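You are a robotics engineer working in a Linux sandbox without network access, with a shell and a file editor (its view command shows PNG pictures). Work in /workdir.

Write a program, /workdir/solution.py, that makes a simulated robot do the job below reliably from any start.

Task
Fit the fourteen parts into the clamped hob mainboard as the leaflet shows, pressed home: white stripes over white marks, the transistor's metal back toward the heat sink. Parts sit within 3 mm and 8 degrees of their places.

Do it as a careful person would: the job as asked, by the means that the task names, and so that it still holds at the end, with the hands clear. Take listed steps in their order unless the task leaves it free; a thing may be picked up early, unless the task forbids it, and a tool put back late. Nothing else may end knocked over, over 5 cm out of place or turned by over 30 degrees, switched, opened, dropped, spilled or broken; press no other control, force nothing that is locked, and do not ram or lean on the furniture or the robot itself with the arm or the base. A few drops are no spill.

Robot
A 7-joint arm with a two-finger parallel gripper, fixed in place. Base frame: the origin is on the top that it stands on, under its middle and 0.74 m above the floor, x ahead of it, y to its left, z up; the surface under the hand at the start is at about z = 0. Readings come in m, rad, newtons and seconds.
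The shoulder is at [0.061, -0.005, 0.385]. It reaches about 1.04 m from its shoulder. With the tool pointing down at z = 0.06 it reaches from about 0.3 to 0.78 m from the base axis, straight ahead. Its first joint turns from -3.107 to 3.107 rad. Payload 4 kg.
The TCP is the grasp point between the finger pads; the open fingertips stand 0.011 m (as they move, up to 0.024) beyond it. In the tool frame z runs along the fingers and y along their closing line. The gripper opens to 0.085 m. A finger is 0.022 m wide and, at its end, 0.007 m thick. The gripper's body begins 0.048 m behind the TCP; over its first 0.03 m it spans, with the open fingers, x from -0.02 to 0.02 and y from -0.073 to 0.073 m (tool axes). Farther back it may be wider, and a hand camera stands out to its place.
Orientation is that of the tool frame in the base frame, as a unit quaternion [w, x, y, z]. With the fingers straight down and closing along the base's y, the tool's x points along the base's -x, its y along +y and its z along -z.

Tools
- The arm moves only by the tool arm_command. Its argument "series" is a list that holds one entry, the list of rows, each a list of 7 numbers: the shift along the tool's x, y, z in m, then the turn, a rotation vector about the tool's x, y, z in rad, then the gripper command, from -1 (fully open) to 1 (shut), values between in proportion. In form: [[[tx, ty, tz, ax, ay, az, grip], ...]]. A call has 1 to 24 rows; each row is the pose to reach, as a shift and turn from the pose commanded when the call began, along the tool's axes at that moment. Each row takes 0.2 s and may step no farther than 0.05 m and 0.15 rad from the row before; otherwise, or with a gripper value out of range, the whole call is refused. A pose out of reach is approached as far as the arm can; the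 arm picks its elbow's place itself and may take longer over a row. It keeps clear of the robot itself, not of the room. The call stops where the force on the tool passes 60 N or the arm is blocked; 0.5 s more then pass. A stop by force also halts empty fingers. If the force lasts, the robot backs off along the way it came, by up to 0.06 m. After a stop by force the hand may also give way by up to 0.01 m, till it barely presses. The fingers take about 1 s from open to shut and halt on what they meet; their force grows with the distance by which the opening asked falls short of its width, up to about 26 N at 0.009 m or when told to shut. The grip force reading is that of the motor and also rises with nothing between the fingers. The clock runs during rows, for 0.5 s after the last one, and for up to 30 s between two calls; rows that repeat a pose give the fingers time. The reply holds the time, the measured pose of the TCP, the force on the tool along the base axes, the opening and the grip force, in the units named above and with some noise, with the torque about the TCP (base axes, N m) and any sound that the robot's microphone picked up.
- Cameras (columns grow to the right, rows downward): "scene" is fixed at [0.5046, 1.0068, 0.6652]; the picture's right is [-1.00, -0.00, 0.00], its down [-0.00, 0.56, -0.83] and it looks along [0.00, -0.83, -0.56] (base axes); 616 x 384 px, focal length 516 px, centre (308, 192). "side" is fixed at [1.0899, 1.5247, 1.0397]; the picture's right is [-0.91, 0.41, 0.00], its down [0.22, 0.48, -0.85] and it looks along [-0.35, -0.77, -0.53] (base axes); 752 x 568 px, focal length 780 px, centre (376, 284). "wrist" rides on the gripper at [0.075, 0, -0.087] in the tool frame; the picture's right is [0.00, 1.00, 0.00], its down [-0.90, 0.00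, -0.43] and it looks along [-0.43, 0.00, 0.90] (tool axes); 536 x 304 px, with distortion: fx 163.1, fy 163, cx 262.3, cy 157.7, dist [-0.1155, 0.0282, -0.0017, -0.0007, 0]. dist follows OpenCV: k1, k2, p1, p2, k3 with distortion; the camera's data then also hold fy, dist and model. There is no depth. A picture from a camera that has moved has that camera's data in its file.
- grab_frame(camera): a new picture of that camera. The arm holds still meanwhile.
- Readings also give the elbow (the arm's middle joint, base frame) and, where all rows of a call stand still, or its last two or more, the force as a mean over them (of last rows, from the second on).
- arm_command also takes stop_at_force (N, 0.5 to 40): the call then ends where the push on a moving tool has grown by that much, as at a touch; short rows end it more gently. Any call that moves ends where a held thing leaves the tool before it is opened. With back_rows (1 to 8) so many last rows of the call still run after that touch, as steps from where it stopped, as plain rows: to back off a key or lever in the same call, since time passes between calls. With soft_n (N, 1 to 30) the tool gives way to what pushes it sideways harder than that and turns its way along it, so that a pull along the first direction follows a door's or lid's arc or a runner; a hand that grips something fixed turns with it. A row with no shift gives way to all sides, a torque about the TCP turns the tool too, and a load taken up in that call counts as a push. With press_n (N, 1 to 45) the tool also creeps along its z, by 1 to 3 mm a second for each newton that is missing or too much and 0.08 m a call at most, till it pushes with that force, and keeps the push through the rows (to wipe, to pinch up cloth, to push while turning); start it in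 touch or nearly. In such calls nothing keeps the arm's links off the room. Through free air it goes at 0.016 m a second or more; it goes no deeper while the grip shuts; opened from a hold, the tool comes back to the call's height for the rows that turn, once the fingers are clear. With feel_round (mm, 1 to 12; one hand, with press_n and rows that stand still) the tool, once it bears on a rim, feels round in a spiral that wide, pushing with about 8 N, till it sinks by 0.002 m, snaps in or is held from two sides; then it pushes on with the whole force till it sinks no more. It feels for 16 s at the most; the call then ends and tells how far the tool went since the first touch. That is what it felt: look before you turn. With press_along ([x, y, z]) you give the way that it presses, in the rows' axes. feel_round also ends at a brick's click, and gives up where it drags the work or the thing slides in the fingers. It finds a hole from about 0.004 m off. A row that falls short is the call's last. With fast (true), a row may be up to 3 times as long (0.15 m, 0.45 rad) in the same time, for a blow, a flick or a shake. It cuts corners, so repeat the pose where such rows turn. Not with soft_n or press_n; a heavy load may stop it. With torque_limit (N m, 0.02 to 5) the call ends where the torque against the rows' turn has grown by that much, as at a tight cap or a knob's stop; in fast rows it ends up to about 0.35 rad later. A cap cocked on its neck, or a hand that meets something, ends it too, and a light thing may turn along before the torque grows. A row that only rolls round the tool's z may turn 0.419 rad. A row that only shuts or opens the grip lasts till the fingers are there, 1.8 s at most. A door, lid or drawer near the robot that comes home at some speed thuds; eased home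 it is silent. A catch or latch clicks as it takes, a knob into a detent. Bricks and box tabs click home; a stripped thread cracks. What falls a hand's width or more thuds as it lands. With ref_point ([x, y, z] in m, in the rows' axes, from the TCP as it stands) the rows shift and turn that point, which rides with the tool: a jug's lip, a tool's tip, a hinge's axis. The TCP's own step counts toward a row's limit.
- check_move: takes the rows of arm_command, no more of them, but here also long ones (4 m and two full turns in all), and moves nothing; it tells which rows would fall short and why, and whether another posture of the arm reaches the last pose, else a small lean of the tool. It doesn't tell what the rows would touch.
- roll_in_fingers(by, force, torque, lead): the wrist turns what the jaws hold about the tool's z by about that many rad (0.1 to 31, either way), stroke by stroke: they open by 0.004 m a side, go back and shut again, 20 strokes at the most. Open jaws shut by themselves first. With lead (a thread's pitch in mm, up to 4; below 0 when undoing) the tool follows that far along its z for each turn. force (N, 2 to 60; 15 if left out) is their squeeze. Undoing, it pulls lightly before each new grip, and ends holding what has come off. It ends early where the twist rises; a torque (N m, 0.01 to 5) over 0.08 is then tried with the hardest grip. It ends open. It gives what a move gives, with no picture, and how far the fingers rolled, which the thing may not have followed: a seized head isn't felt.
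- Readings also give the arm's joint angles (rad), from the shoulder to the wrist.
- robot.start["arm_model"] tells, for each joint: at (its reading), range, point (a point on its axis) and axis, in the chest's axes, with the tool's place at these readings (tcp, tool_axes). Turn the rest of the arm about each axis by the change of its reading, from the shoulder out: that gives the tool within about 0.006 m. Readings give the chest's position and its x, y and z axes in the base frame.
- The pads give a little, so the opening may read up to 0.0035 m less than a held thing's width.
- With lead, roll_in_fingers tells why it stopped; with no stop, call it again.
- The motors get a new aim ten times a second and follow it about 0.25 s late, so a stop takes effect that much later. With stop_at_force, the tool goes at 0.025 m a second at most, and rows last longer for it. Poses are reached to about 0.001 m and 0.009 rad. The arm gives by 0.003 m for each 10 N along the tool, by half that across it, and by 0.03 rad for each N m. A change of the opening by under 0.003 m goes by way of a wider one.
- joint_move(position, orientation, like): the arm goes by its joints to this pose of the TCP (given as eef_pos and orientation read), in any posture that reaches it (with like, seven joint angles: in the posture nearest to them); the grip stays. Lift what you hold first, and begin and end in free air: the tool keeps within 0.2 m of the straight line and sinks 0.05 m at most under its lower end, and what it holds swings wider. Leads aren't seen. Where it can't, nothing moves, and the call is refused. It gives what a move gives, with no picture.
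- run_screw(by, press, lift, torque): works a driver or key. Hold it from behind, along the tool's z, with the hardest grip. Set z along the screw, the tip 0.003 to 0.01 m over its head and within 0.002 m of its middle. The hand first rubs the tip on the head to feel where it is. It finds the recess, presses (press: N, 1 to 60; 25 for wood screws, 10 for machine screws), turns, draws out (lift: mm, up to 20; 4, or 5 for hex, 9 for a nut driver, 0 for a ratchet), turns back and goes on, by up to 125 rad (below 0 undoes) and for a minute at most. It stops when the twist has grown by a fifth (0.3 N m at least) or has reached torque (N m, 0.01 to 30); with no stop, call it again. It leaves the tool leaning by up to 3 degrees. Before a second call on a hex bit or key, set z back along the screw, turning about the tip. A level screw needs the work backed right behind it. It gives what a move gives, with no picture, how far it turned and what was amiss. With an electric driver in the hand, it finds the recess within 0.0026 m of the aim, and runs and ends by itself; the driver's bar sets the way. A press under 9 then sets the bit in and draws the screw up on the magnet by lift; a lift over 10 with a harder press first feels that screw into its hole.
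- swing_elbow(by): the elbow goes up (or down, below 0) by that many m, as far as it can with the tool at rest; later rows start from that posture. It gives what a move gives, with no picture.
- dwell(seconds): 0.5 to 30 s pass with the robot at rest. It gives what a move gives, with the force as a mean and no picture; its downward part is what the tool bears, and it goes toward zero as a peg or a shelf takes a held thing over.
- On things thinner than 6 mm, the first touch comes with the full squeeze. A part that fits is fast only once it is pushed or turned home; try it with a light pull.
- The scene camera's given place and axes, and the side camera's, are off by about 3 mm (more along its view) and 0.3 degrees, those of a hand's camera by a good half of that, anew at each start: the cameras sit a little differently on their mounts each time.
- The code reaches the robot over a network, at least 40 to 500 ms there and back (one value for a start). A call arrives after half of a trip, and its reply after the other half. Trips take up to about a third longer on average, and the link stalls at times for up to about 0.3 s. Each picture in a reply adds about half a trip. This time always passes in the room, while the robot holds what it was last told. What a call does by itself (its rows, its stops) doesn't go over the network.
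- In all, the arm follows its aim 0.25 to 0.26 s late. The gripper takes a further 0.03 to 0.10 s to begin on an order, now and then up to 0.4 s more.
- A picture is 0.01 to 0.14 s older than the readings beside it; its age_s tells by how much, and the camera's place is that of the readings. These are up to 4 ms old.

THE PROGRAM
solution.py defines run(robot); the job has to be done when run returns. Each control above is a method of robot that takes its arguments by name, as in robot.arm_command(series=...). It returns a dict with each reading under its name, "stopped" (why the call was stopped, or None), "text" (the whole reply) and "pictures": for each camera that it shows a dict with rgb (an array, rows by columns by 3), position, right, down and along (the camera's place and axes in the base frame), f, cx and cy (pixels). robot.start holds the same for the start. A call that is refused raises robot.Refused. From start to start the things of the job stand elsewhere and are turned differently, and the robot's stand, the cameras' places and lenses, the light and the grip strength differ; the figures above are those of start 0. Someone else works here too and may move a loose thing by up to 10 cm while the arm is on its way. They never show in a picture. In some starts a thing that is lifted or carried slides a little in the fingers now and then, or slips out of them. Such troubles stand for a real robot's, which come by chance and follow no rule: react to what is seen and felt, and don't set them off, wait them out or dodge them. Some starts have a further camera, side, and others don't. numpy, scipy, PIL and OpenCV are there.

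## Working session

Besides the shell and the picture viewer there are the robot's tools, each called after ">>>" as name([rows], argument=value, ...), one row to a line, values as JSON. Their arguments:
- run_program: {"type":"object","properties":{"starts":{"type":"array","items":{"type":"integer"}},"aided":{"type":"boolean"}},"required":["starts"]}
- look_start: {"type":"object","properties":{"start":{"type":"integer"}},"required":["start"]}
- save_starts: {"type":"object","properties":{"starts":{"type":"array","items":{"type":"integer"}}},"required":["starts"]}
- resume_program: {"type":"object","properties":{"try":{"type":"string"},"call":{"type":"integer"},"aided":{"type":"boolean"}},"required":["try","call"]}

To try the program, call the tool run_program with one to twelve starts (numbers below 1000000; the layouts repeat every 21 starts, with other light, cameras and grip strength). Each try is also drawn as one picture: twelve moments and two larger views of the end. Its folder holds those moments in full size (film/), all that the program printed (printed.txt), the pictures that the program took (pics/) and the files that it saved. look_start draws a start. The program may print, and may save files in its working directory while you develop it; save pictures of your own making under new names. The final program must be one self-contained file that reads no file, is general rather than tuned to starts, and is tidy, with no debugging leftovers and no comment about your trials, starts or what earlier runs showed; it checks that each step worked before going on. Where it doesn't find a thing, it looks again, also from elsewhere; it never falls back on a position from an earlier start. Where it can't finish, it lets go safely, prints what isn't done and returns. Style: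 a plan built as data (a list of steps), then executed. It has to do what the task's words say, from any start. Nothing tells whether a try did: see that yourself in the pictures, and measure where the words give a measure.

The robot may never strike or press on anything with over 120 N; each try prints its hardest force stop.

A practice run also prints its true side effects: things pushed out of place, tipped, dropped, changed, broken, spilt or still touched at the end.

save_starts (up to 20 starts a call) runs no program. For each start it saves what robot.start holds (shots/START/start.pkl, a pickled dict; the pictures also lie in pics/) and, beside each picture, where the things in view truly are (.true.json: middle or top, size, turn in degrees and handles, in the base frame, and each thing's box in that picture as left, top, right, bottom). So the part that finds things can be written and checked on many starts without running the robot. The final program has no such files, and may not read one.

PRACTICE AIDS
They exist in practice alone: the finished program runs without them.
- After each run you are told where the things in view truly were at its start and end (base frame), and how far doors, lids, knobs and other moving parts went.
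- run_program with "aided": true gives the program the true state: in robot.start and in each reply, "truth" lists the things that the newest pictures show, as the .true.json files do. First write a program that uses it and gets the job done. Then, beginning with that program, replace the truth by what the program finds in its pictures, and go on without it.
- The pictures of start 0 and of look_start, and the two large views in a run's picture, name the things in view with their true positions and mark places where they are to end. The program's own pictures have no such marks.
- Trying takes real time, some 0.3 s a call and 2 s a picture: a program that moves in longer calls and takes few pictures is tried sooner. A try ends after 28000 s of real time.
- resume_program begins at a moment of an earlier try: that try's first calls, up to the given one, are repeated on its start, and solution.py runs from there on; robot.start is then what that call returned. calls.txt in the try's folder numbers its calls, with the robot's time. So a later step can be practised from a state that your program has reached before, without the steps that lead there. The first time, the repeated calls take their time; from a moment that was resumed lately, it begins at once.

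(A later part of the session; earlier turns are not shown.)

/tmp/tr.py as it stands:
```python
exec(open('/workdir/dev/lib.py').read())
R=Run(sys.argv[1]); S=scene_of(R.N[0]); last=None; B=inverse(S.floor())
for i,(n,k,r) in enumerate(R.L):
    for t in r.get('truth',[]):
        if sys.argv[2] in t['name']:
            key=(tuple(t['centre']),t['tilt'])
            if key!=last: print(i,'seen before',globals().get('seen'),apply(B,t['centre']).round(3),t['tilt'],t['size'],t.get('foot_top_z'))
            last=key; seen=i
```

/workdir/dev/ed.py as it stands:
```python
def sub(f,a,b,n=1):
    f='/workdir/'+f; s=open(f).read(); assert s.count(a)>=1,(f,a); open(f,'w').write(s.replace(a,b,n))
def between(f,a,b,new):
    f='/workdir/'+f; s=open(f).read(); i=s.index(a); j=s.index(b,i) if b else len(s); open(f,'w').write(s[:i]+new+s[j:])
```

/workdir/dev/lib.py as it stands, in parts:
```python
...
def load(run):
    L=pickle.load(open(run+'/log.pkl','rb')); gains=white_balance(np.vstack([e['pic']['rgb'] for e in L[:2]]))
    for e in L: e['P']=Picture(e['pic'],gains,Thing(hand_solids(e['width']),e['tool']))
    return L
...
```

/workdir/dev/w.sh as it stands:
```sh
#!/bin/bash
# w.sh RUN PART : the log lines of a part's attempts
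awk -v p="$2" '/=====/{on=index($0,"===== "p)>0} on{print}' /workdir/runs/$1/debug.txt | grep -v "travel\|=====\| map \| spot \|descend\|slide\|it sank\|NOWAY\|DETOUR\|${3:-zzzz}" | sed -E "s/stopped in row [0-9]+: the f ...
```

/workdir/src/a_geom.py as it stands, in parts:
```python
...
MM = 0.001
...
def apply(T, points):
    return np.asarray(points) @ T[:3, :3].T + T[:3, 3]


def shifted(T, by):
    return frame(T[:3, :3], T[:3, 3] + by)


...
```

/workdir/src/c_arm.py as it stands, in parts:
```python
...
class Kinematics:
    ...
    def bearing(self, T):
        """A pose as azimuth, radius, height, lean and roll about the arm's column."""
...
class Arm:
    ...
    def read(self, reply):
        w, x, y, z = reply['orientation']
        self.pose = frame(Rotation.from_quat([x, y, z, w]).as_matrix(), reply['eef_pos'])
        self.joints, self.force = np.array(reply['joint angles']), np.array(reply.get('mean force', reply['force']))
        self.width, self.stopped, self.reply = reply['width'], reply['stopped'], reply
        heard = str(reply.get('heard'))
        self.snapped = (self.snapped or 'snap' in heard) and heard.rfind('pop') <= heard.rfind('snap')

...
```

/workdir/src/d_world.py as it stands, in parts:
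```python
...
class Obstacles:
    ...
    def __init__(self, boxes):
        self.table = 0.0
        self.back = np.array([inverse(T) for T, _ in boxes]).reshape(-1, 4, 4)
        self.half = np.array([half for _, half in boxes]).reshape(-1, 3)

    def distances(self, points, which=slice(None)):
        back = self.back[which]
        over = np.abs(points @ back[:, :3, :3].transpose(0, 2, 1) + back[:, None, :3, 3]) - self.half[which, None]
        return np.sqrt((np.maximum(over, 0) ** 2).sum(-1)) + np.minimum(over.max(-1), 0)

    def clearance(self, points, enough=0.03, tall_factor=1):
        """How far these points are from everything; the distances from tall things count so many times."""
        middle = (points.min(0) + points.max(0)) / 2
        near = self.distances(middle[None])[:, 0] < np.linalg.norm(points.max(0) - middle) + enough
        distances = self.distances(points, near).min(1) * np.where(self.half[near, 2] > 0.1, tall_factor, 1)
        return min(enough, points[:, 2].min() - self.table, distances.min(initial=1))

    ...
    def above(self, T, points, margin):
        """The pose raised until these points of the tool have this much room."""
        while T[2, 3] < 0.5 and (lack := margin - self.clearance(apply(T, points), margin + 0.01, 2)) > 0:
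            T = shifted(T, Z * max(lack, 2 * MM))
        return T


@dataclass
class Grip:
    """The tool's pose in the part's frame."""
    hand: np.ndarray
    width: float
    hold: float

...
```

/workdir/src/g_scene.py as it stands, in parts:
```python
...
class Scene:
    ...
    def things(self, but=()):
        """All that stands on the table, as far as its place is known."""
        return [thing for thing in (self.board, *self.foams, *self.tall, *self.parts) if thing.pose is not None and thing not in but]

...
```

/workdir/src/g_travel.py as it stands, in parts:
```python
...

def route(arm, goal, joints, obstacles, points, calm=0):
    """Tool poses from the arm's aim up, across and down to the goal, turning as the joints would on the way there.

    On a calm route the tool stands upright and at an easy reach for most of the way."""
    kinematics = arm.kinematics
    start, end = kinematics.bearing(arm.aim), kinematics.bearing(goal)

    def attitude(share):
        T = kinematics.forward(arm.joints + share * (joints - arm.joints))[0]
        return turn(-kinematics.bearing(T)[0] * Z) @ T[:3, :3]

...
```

```bash
cd /workdir; python3 - <<'E'
import pickle,numpy as np
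L,N=pickle.load(open('runs/022_start47/log.pkl','rb'))
for i in list(range(984,993))+list(range(1190,1198)):
    n,k,r=L[i]
    if n=='grab_frame': continue
    print(i+1,n,len(k.get('series',[[]])[0]),{a:b for a,b in k.items() if a not in('series','like','orientation')},r.get('eef_pos'),np.round(r.get('joint angles',0),2),r.get('stopped'),r.get('text','').split('time:')[0][:200])
E
python3 /tmp/tr.py 022_start47 leaflet | head -20; grep -n "def mounted" -A8 src/e_board.py
```

```text
985 arm_command 22 {} [0.4766, -0.2904, 0.5191] [-1.01  0.43  0.12  1.28 -0.88  1.62 -1.32] None 
986 arm_command 6 {} [0.4786, -0.2907, 0.5111] [-1.01  0.42  0.12  1.34 -0.9   1.58 -1.28] None 
987 arm_command 1 {} [0.4786, -0.2908, 0.5111] [-1.01  0.42  0.12  1.34 -0.9   1.58 -1.28] None 
989 arm_command 4 {'stop_at_force': 3} [0.4786, -0.2909, 0.511] [-1.01  0.42  0.12  1.34 -0.9   1.57 -1.28] stopped in row 2: the force on the tool changed by as much as was asked; the commanded pose now lies on the row's line, as far along as the tool got 
990 arm_command 17 {} [0.4805, -0.2902, 0.7348] [-1.14  0.62 -0.38  0.25 -0.74  2.04 -2.08] None 
991 arm_command 22 {} [0.4798, -0.2913, 0.7389] [-1.16  0.65 -0.61  0.2  -0.54  2.04 -2.13] None 
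992 arm_command 4 {} [0.4797, -0.2914, 0.7401] [-1.16  0.66 -0.61  0.19 -0.54  2.04 -2.13] None 
993 arm_command 4 {} [0.4794, -0.2917, 0.7406] [-1.16  0.67 -0.78  0.17 -0.39  2.04 -2.15] None 
1192 arm_command 8 {} [0.4703, -0.2932, 0.0425] [-0.96  1.06 -0.01  1.65 -0.88  0.73 -0.65] None 
1193 arm_command 2 {'stop_at_force': 3} [0.4699, -0.2934, 0.0427] [-0.96  1.06 -0.01  1.65 -0.88  0.73 -0.65] stopped in row 2: the force on the tool changed by as much as was asked; the commanded pose now lies on the row's line, as far along as the tool got 
1194 arm_command 6 {'stop_at_force': 6} [0.473, -0.2897, 0.0423] [-0.95  1.06 -0.01  1.65 -0.88  0.73 -0.66] stopped in row 3: the force on the tool changed by as much as was asked; the commanded pose now lies on the row's line, as far along as the tool got 
1195 arm_command 1 {} [0.4716, -0.2917, 0.0432] [-0.95  1.06 -0.01  1.65 -0.88  0.74 -0.66] None 
1196 arm_command 3 {} [0.4713, -0.2911, 0.0669] [-0.94  1.01  0.01  1.66 -0.86  0.77 -0.69] None 
1197 arm_command 4 {} [0.4714, -0.2916, 0.0978] [-0.93  0.94  0.03  1.67 -0.84  0.82 -0.74] None 
1198 arm_command 4 {} [0.4709, -0.2921, 0.127] [-0.92  0.88  0.04  1.67 -0.82  0.86 -0.78] None 
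1 seen before None [-0.055  0.235  0.133] 0 [0.42, 0.193, 0.265] [0.0, 0.265]
537 seen before 536 [-0.054  0.235  0.133] 0 [0.42, 0.193, 0.265] [0.0, 0.265]
538 seen before 537 [-0.044  0.241  0.133] 0 [0.42, 0.193, 0.265] [0.0, 0.265]
67:    def mounted(self, mount):
68-        """Correct the camera's given place by a shift and a turn in its own axes."""
69-        self.pose = self.given @ frame(turn(mount[3:]), mount[:3])
70-        return self
71-
72-    def pixels(self, x, y, z):
73-        """The columns and rows of points given in the camera's axes."""
74-        ahead = (z > 0) & (x * x + y * y < 7 * z * z)
75-        x, y = (value / np.where(ahead, z, np.inf) for value in (x, y))
```

```bash
cd /workdir; dev/w.sh 022_start47 transformer "hover\|NO VIEW" | cut -c1-170 | head -40; dev/w.sh 022_start47 rectifier "hover\|NO VIEW" | cut -c1-170 | head -24; grep " spot rectifier\| errors\|SURVEY" runs/022_start47/debug.txt | cut -c1-330 | head
```

```text
#433 inspect 3 (0.44,0.34,0.255,False,at [-378.3,206.9,16.5] up [0,0,1] yaw -126,ERR [40,77.2,-0.5] dyaw -1 tilt 0/0)
#439 inspect 5 (0.17,-0.4,0.077,False,at [-378,207.5,16.5] up [0,0,1] yaw -123,ERR [40.2,76.6,-0.5] dyaw 1 tilt 0/0)
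#439 !! it is not where it seemed to be
#459 inspect 3 (0.5,0.59,0.204,False,at [-295.3,232.6,16.5] up [0,0,1] yaw -125,ERR [-0.6,0.3,-0.5] dyaw 0 tilt 0/0)
#467 inspect yellow capacitor 3 (0.69,0.9,0.044,False,at [-318.1,172.2,6.5] up [0,1,0] yaw -82,ERR [0,0.8,-0.5] dyaw 0 tilt 89/90)
#467 move yellow capacitor set_down 8.5 3.3 0.027 0.004 [[-1,0,0],[0,-1,0]] at [-135,-165,6.5] up [0,1,0] yaw -44
#476 shut 0.026 0.027 [ 1.200 0.268 -1.596] [ 0.23 -0.06 0.44]
#481 down [-0.598 -0.091 -0.1 ] [-0.7 -0.3 -0.4] touch
#492 inspect 3 (0.53,0.59,0.178,False,at [-295.4,232.5,16.5] up [0,0,1] yaw -124,ERR [-0.6,0.4,-0.5] dyaw 0 tilt 0/0)
#505 inspect relay 3 (0.57,0.96,0.1,False,at [140.4,25.5,8] up [0,1,0] yaw -168,ERR [-0.7,0.5,0] dyaw -1 tilt 89/90)
#505 move relay set_down 4.7 2.8 0.022 0.004 [[0,0,1],[-0.5,-0.9,0]] at [-45,-195,8] up [0,1,0] yaw -134
#512 shut 0.016 0.022 [-1.623 -0.446 -1.849] [ 0.11 -0.09 0.29]
#516 down [ 0.469 0.220 -0.3 ] [-0.6 0. 0.7] touch
#532 inspect 3 (0.54,0.57,0.196,False,at [-296,233.3,16.5] up [0,0,1] yaw -125,ERR [0.4,0.4,-0.5] dyaw 0 tilt 0/0)
#532 nudge at [-296,233.3,16.5] up [0,0,1] yaw -125 [ 6.505 15.706 0. ] 0.003
#539 nudged [ 6.9 -16.5 0.4] [-0.4 0.7 0.1]
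#552 inspect 3 (0.47,0.51,0.115,False,at [-287.7,243.4,16.5] up [0,0,1] yaw -133,ERR [0.7,1.4,-0.5] dyaw 0 tilt 0/0)
#552 !! the fingers find no hold on it
#559 inspect 3 (0.48,0.55,0.085,False,at [-287,243,16.5] up [0,0,1] yaw -133,ERR [-0.1,1.1,-0.5] dyaw 0 tilt 0/0)
#559 !! the fingers find no hold on it
#566 inspect 3 (0.48,0.55,0.093,False,at [-287,243.1,16.5] up [0,0,1] yaw -132,ERR [0,1.1,-0.5] dyaw 1 tilt 0/0)
#566 !! the fingers find no hold on it
#566 NO TRAVEL [0.729 0.331 0. ] [0. 0. 1.]
#567 NO TRAVEL [0.397 0.070 0. ] [0. 0. 1.]
#568 NO TRAVEL [ 0.135 -0.262 0. ] [0. 0. 1.]
#569 NO TRAVEL [ 0.305 -0.375 0. ] [0. 0. 1.]
#570 NO TRAVEL [ 0.078 -0.035 0. ] [0. 0. 1.]
#571 NO TRAVEL [0.503 0.388 0. ] [0. 0. 1.]
#572 NO TRAVEL [0.842 0.161 0. ] [0. 0. 1.]
#603 errors []
#603 SURVEY 1650.8 11 [blue can] 5
#613 inspect 3 (0.54,0.57,0.259,False,at [-287.5,243.3,16.5] up [0,0,1] yaw -134,ERR [0.5,1.3,-0.5] dyaw 0 tilt 0/0)
#613 move set_down 4.2 3.3 0.019 0.008 [[0,1,0],[-0.7,0,-0.7]] at [-225,-165,16.5] up [0,0,1] yaw -104
#620 shut 0.019 0.019 [-0.455 -0.238 0.390] [-0.38 0.11 0.19]
#624 down [-0.247 -1.281 -0.813] [-0.6 0.3 0.3] touch
#634 inspect 3 (0.53,0.57,0.322,False,at [-223.9,-162.1,16.5] up [0,0,1] yaw -103,ERR [0,1.1,-0.5] dyaw 0 tilt 0/0)
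#634 move plug_in 11.9 4.1 0.019 0.004 [[0,1,0],[0.3,0,-1]] at [78,0,30.5] up [0,0,1] yaw 0
#642 shut 0.018 0.019 [-0.457 -0.316 0.054 ] [0.05 0.22 0.14]
#647 inhand [ 0.1 0.9 -0.3] dyaw 0 tilt 0 toolz [-0. -0.3 -1. ] match
#650 touch [ 0.6 -1.2 6.9] True
#114 inspect 2 (0.52,0.57,0.082,False,at [250.6,-5.5,24] up [0,0,1] yaw 0,ERR [-1,0.9,0] dyaw 0 tilt 0/0)
#121 inspect 4 (0.52,0.57,0.081,False,at [250.6,-5.2,24] up [0,0,1] yaw 0,ERR [-0.8,0.7,0] dyaw 0 tilt 0/0)
#121 move set_down 1.6 1.6 0.03 0.008 [[1,0,0],[0,-0.3,-1]] at [-210,-81.8,13.7] up [0,-0.53,0.85] yaw 0
#129 shut 0.032 0.03 [ 0.051 -0.627 -0.537] [-0.38 -0.02 2.37]
#135 down [ 0.408 -0.119 1.085 ] [ 0.4 -0.7 0.6] touch
#148 inspect 3 (0.36,0.43,0.068,True,at [-210.6,-83.9,11.4] up [0,-0.68,0.74] yaw 0,ERR [-0.7,0.8,0.1] dyaw 0 tilt 42/45)
#148 !! it is not where it seemed to be
#164 !! it is not to be seen
#187 inspect 3 (0.03,0.09,0.006,False,at [-36.3,31.3,36] up [0,0,1] yaw 89,ERR [-41,-205.3,24] dyaw 89 tilt 0/45)
#187 !! it is not where it seemed to be
#206 inspect 3 (0.04,0.09,0.068,False,at [-76.8,39,30] up [0,0,-1] yaw -75,ERR [-7,-182.2,24] dyaw -75 tilt 180/45)
#206 !! it is not where it seemed to be
#248 errors [(rectifier,ERR [7.2,-4,-6.5] dyaw 2)]
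#248 SURVEY 608.7 11 [] 34
#258 inspect 3 (0.45,0.54,0.043,True,at [-210.8,-84,12] up [0.02,-0.69,0.72] yaw 0,ERR [-0.6,1,0.8] dyaw 0 tilt 43/45)
#258 move plug_in 11.1 2.6 0.03 0.004 [[-1,0,0],[0,0,-1]] at [-36,23,30] up [0,0,1] yaw 0
#266 shut 0.029 0.03 [ 0.186 -0.500 -0.763] [ 0.02 -0.25 0.1 ]
#269 inhand [ 0.1 -0.4 0.2] dyaw 0 tilt 2 toolz [-0. 0. -1.] match
#272 touch [ 0.2 -0.5 6.9] True
#274 firm [-0.4 -0.4 -0.1] 
#54 spot rectifier [(0.61, 0.5, 0.72, 0.36, [0.25, -0.005, 0.014]), (0.41, 0.19, 0.24, 0.2, [-0.321, -0.004, 0.035]), (0.31, 0.28, 0.18, 0.13, [0.273, 0.046, 0.014])]
#54    errors []
#54 SURVEY 113.8 14 [] 39
#164 spot rectifier []
#176 spot rectifier [(0.23, 0.41, 0.26, 0.36, [-0.044, 0.026, 0.033]), (0.16, 0.31, 0.19, 0.32, [-0.06, 0.021, 0.039])]
#198 spot rectifier [(0.18, 0.36, 0.19, 0.29, [-0.072, 0.016, 0.062])]
#248 spot rectifier [(0.16, 0.03, 0.05, 0.16, [0.244, 0.202, 0.015]), (0.06, 0.38, 0.06, 0.24, [-0.22, -0.076, 0.002])]
#248    errors [('rectifier', 'ERR [7.2, -4.0, -6.5] dyaw 2')]
#248 SURVEY 608.7 11 [] 34
#603    errors []
```

```bash
cd /workdir; for a in "54:heat sink" "54:blue can" "48:ring choke" "61:purple can" "56:ring choke"; do echo "== $a"; dev/w.sh 022_start${a%%:*} "${a##*:}" "hover\|NO VIEW" | cut -c1-170 | head -32; done
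```

```text
== 54:heat sink
#62 inspect 3 (0,-0.98,0.865,False,at [-295.4,-323,14] up [0,1,0] yaw 73,ERR [-26.6,136.5,-4] dyaw 23 tilt 89/23)
#62 !! it is not where it seemed to be
#84 inspect 3 (0.28,0.39,0.234,False,at [-325.7,-186.2,20.3] up [0,0.4,0.92] yaw -130,ERR [-0.3,1.2,-0.5] dyaw 179 tilt 23/23)
#90 inspect 5 (0.28,0.27,0.189,False,at [-325.6,-186.3,20.3] up [0,0.4,0.92] yaw -129,ERR [-0.4,1.3,-0.5] dyaw 180 tilt 23/23)
#90 move plug_in 12.7 4.3 0.028 0.004 [[0,1,0],[0,0,-1]] at [-56,42,36] up [0,0,1] yaw 0
#96 early [ 0.580 -1.391 26.121] [ 1. -0.4 1.2]
#97 !! the fingers met something
#105 inspect 3 (0.29,0.39,0.225,False,at [-325,-186.3,20.3] up [0,0.4,0.92] yaw -130,ERR [-1,0.3,-0.5] dyaw 179 tilt 23/23)
#110 inspect 5 (0.28,0.28,0.243,False,at [-324.8,-186.4,20.3] up [0,0.4,0.92] yaw -129,ERR [-1.3,0.4,-0.5] dyaw 180 tilt 23/23)
#110 move plug_in 12.7 4.3 0.028 0.004 [[0,-1,0],[0,0,-1]] at [-56,42,36] up [0,0,1] yaw 0
#114 early [ 0.301 -1.060 26.521] [-0.1 -0.6 0. ]
#115 !! the fingers met something
#123 inspect 3 (0.29,0.38,0.195,False,at [-323.9,-186.4,20.3] up [0,0.4,0.92] yaw -131,ERR [-0.1,0.4,-0.5] dyaw 178 tilt 23/23)
#128 inspect 5 (0.28,0.27,0.213,False,at [-324.2,-186.1,20.3] up [0,0.4,0.92] yaw -130,ERR [0.2,0.2,-0.5] dyaw 178 tilt 23/23)
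#128 nudge at [-324.2,-186.1,20.3] up [0,0.4,0.92] yaw -130 [17. 0. 0.] 0.001
#135 nudged [-17. 0.7 -0.2] [-0.4 -0.3 -0.2]
#144 inspect 3 (0.31,0.35,0.228,False,at [-322.7,-187.2,20.3] up [0,0.4,0.92] yaw -126,ERR [0.6,0.2,-0.5] dyaw 180 tilt 23/23)
#149 inspect 5 (0.25,0.2,0.187,False,at [-318.5,-182.4,20.3] up [0,0.4,0.92] yaw -126,ERR [-3.5,-4.6,-0.5] dyaw 180 tilt 23/23)
#149 !! it is not where it seemed to be
#196 errors []
#196 SURVEY 522.5 12 [] 35
#203 inspect 3 (0.35,0.46,0.237,False,at [-322.7,-187.4,20.3] up [0,0.4,0.92] yaw -127,ERR [0.6,0.4,-0.5] dyaw 179 tilt 23/23)
#203 move plug_in 10.6 4.2 0.08 0.004 [[-1,0,0],[0,-0.2,-1]] at [-56,42,36] up [0,0,1] yaw 180
#211 shut 0.080 0.08 [-0.507 0.425 -0.135] [-0.29 0.08 1.17]
#214 inhand [0.2 0.5 0. ] dyaw 1 tilt 1 toolz [ 0. 0.1 -1. ] match 0.235
#217 touch [-0.5 0.8 7.8] True
#219 firm [-0.8 0.5 0.1] 
== 54:blue can
#768 inspect 3 (0.55,0.79,0.124,False,at [-51.2,-94.7,7.5] up [-0.04,-1,0] yaw 23,ERR [-0.2,1.2,0.5] dyaw 0 tilt 89/90)
#768 move set_down 2.8 0.4 0.031 0.002 [[0,0,1],[0.3,1,0]] at [-105,-135,7.5] up [-0.71,-0.71,0] yaw 105
#776 shut 0.0 0.031 [-0.254 -0.472 -0.609] [0.31 0.51 1.89]
#778 !! the fingers did not shut on it as they should
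#785 inspect 3 (0.6,0.82,0.106,False,at [-52.2,-89.2,7.5] up [0,-1,0] yaw 23,ERR [-0.2,0.6,0.5] dyaw 0 tilt 89/90)
#785 move set_down -0.6 0.7 0.031 0.008 [[0,0,-1],[0.3,1,0]] at [-105,-135,7.5] up [-0.71,-0.71,0] yaw 105
#792 shut 0.0 0.031 [-0.726 3.520 -3.101] [-0.05 4.17 3.23]
#794 !! the fingers did not shut on it as they should
#803 inspect 3 (0.55,0.79,0.111,False,at [-51.6,-94.2,7.5] up [-0.02,-1,0] yaw 18,ERR [-0.6,0.7,0.5] dyaw 0 tilt 89/90)
#803 nudge at [-51.6,-94.2,7.5] up [-0.02,-1,0] yaw 18 [-27.716 -11.480 0. ] 0.001
#812 nudged [27.9 12.2 -1.2] [-0.8 0.1 -0.1]
#822 inspect 3 (0.61,0.79,0.136,False,at [-75.9,-102.6,7.5] up [-0.02,-1,0] yaw 15,ERR [-0.1,1.1,0.5] dyaw 0 tilt 89/90)
#822 move set_down 4.1 2.6 0.031 0.004 [[0,0,1],[0.7,0.7,0]] at [-135,-165,7.5] up [-0.71,-0.71,0] yaw 105
#828 shut 0.025 0.031 [ 0.187 0.275 -0.943] [ 0.24 -0.07 2. ]
#833 down [ 0.642 -0.432 1.203] [-0.3 0.8 0.7] touch
#843 inspect 3 (0.57,0.75,0.267,False,at [-132.9,-163.8,7.5] up [-0.73,-0.69,0] yaw 107,ERR [-0.2,0.5,0.5] dyaw 0 tilt 89/90)
#843 move plug_in 7.7 1.5 0.015 0.004 [[0.7,-0.7,0],[0.5,0.4,-0.8]] at [36,-42,32.6] up [0,0,1] yaw 0
#850 shut 0.014 0.015 [ 0.077 -0.277 0.314] [-0.21 0.06 0.22]
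#855 inhand [ 0.4 0.4 -0.2] dyaw -2 tilt 2 toolz [ 0. 0.6 -0.8] match 0.134
#858 touch [ 0.7 -0.5 6. ] True
#860 pressed [ 0. -0.2 4.8] [ 0.3 -0.5 7.3] 0.07 False
#880 top touch [ 0.2 -0.2 5.1] True 0
#881 top press 10 [ 0.4 -0.6 -0.4] [-0.27 -0.46 5.95] True
== 48:ring choke
#200 inspect 3 (0.48,0.45,0.048,True,at [-128.8,-88.2,18.1] up [-0.08,-0.44,-0.89] yaw -160,ERR [1.3,-0.2,-1.3] dyaw -3 tilt 153/148)
#200 move set_down 5.7 2.6 0.033 0.004 [[-1,0,0],[0,0.7,0.7]] at [-285,-165,8] up [0,-1,0] yaw -59
#204 early [ 0.637 -1.004 3.024] [0.7 1.6 1. ]
#205 !! the fingers met something
#212 inspect 3 (0.47,0.47,0.232,True,at [-127.8,-88.1,18.1] up [-0.05,-0.45,-0.89] yaw -154,ERR [0.3,-0.2,-1.2] dyaw 2 tilt 153/148)
#212 move set_down 4.9 1.9 0.033 0.004 [[1,0,0],[0,0.7,0.7]] at [-315,-165,8] up [0,-1,0] yaw -179
#219 shut 0.033 0.033 [-0.151 0.069 0.135] [-0.04 -0.04 0.15]
#224 down [ 0.243 -0.772 0.804] [-0.1 0. 0. ] touch
#234 inspect 3 (0.51,0.49,0.146,False,at [-316.1,-164.3,8] up [0,-1,0] yaw 176,ERR [0.9,0.6,0] dyaw -2 tilt 89/90)
#234 move plug_in 8.0 1.3 0.033 0.004 [[1,0,0],[0,0.6,-0.8]] at [24,42,38] up [0,0,1] yaw 180
#242 shut 0.033 0.033 [-0.089 0.102 -0.249] [-0.06 0.19 0.18]
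#246 inhand [-0. 0.5 -2.1] dyaw 0 tilt 2 toolz [ 0. 0.6 -0.8] match 0.059
#249 touch [-0.4 -0.2 7.4] True
#252 pressed [-0.9 -0.2 6.5] [-1.1 0.9 7.9] 0.08 False
#268 top touch [-0.1 0.3 4.9] True 0
#269 top press 10 [ 1.2 0. -0.1] [ 0.29 -0.02 7.46] True
== 61:purple can
#628 inspect 3 (0.63,0.79,0.071,False,at [-200.5,131.4,5.9] up [0.17,0.98,0] yaw -141,ERR [0.1,0.3,-0.1] dyaw -1 tilt 89/90)
#628 move set_down 8.5 4.1 0.012 0.004 [[-1,0.2,0],[-0.2,-1,0]] at [-15,-135,5.9] up [0.17,0.98,0] yaw -39
#636 shut 0.012 0.012 [-0.071 0.491 0.110] [0.01 0.01 0.25]
#642 down [ 1.018 -0.151 0.1 ] [0.9 0.6 0.9] touch
#651 inspect 3 (0.58,0.7,0.069,False,at [-14.6,-133.7,6] up [0.34,0.94,0] yaw -41,ERR [-0.6,-0.3,0] dyaw -1 tilt 89/90)
#651 move plug_in 7.4 0.9 0.012 0.004 [[-0.9,0.3,0],[-0.2,-0.6,-0.8]] at [64,-42,30.6] up [0,0,1] yaw 0
#659 shut 0.012 0.012 [ 0.647 0.614 -0.142 ] [0.06 0.19 0.08]
#663 inhand [ 0.5 0.2 -0.4] dyaw -20 tilt 1 toolz [-0. 0.6 -0.8] match 0.229
#666 touch [-1.2 -0.2 6.3] True
#669 pressed [-0.9 -0.1 5.5] [-1.1 -0.3 8.2] 0.06 False
#696 inhand [-0.6 1.4 0.4] dyaw -19 tilt 8 toolz [-0. 0.6 -0.8] match 0.399
#701 down [0.410 0.458 2.5 ] [-0.7 0.4 0.1] touch
#703 !! the pins do not find their holes
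#710 inspect 3 (0.57,0.74,0.093,False,at [-15.4,-133.3,6] up [0.06,1,0] yaw -44,ERR [0.7,0.4,0] dyaw -2 tilt 89/90)
#710 move plug_in 7.4 1.2 0.012 0.004 [[1,-0.1,0],[0,-0.7,-0.7]] at [64,-42,30.6] up [0,0,1] yaw 0
#718 shut 0.011 0.012 [1.027 0.350 0.179] [ 0.03 -0.19 0.68]
#723 inhand [-0.1 -0.2 0.5] dyaw -4 tilt 2 toolz [ 0. -0.7 -0.7] match -0.161
#726 touch [0. 0.2 5.9] True
#729 pressed [0.1 0.4 5.4] [ 1.3 -0.2 8.3] 0.08 False
#746 top touch [ 0.5 -0.7 4.9] True 0
#747 top press 10 [ 0.6 0.7 -0.4] [-0.1 -0.48 6.82] True
== 56:ring choke
#235 inspect 3 (0.39,0.19,0.082,False,at [-180.5,-158.9,8] up [0,-1,0] yaw -14,ERR [-52.7,-63.1,0] dyaw 172 tilt 89/90)
#241 inspect 5 (0.23,-0.26,0.04,False,at [-180.4,-158.8,8] up [0,-1,0] yaw -14,ERR [-52.7,-63.2,0] dyaw 172 tilt 89/90)
#241 !! it is not where it seemed to be
#261 inspect 3 (0.5,0.49,0.145,False,at [-233.4,-221.6,8] up [0,-1,0] yaw -7,ERR [-0.1,-0.3,0] dyaw 179 tilt 89/90)
#261 move plug_in 8.7 2.6 0.033 0.004 [[1,0,0],[0,0.6,-0.8]] at [24,42,38] up [0,0,1] yaw 180
#269 shut 0.032 0.033 [-0.093 0.079 -0.730] [ 0.04 -0.18 0.08]
#275 inhand [ 0.1 -0. -0.5] dyaw 0 tilt 1 toolz [ 0. 0.6 -0.8] match 0.007
#278 touch [-0.2 -0.3 7.9] True
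#279 firm [ 0.1 -0.1 1.3] 
```

```bash
cd /workdir; cat dev/ed.py; cat > /tmp/e7.py <<'E'
exec(open('/workdir/dev/ed.py').read())
f='src/d_world.py'
sub(f,'''        self.table = 0.0
''','''        self.table, self.front = 0.0, 0 * X
''')
sub(f,'''        self.half = np.array([half for _, half in boxes]).reshape(-1, 3)
''','''        self.half = np.array([half for _, half in boxes]).reshape(-1, 3)
        self.tall = self.half[:, 2] > 0.1
''')
sub(f,"np.where(self.half[near, 2] > 0.1, tall_factor, 1)","np.where(self.tall[near], tall_factor, 1)")
sub(f,'''            T = shifted(T, Z * max(lack, 2 * MM))
        return T
''','''            T = shifted(T, Z * max(lack, 2 * MM))
        return T

    def way_round(self, T, points, margin):
        """How far the pose must go toward the table's front for these points to have this much room by tall things."""
        offset, points = 0.0, apply(T, points)
        while offset < 0.3 and (lack := margin - self.distances(points + offset * self.front, self.tall).min(initial=1)) > 0:
            offset += max(lack, 2 * MM)
        return offset
''')
f='src/g_travel.py'
between(f,'def route(','    def attitude(share):','''def envelope(values):
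    """The values with their peaks made broad, and their slopes no steeper than the path's own steps."""
    steps = np.abs(np.subtract.outer(*[np.arange(len(values))] * 2))
    return (np.array(values) - PATH_STEP * np.maximum(steps - 2, 0)).max(1)


def route(arm, goal, joints, obstacles, points, calm=0, low=False):
    """Tool poses from the arm's aim up, across and down to the goal, turning as the joints would on the way there.

    On a calm route the tool stands upright and at an easy reach for most of the way.
    A low route goes round tall things instead of over them."""
    kinematics = arm.kinematics
    start, end = kinematics.bearing(arm.aim), kinematics.bearing(goal)

    def with_margins(path):
        return [(T, min(0.035, 0.009 + 0.4 * PATH_STEP * min(i, len(path) - 1 - i) * spacing)) for i, T in enumerate(path)]

''')
E
sed -n 1,40p dev/ed.py
```

```text
def sub(f,a,b,n=1):
    f='/workdir/'+f; s=open(f).read(); assert s.count(a)>=1,(f,a); open(f,'w').write(s.replace(a,b,n))
def between(f,a,b,new):
    f='/workdir/'+f; s=open(f).read(); i=s.index(a); j=s.index(b,i) if b else len(s); open(f,'w').write(s[:i]+new+s[j:])
def sub(f,a,b,n=1):
    f='/workdir/'+f; s=open(f).read(); assert s.count(a)>=1,(f,a); open(f,'w').write(s.replace(a,b,n))
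def between(f,a,b,new):
    f='/workdir/'+f; s=open(f).read(); i=s.index(a); j=s.index(b,i) if b else len(s); open(f,'w').write(s[:i]+new+s[j:])
```

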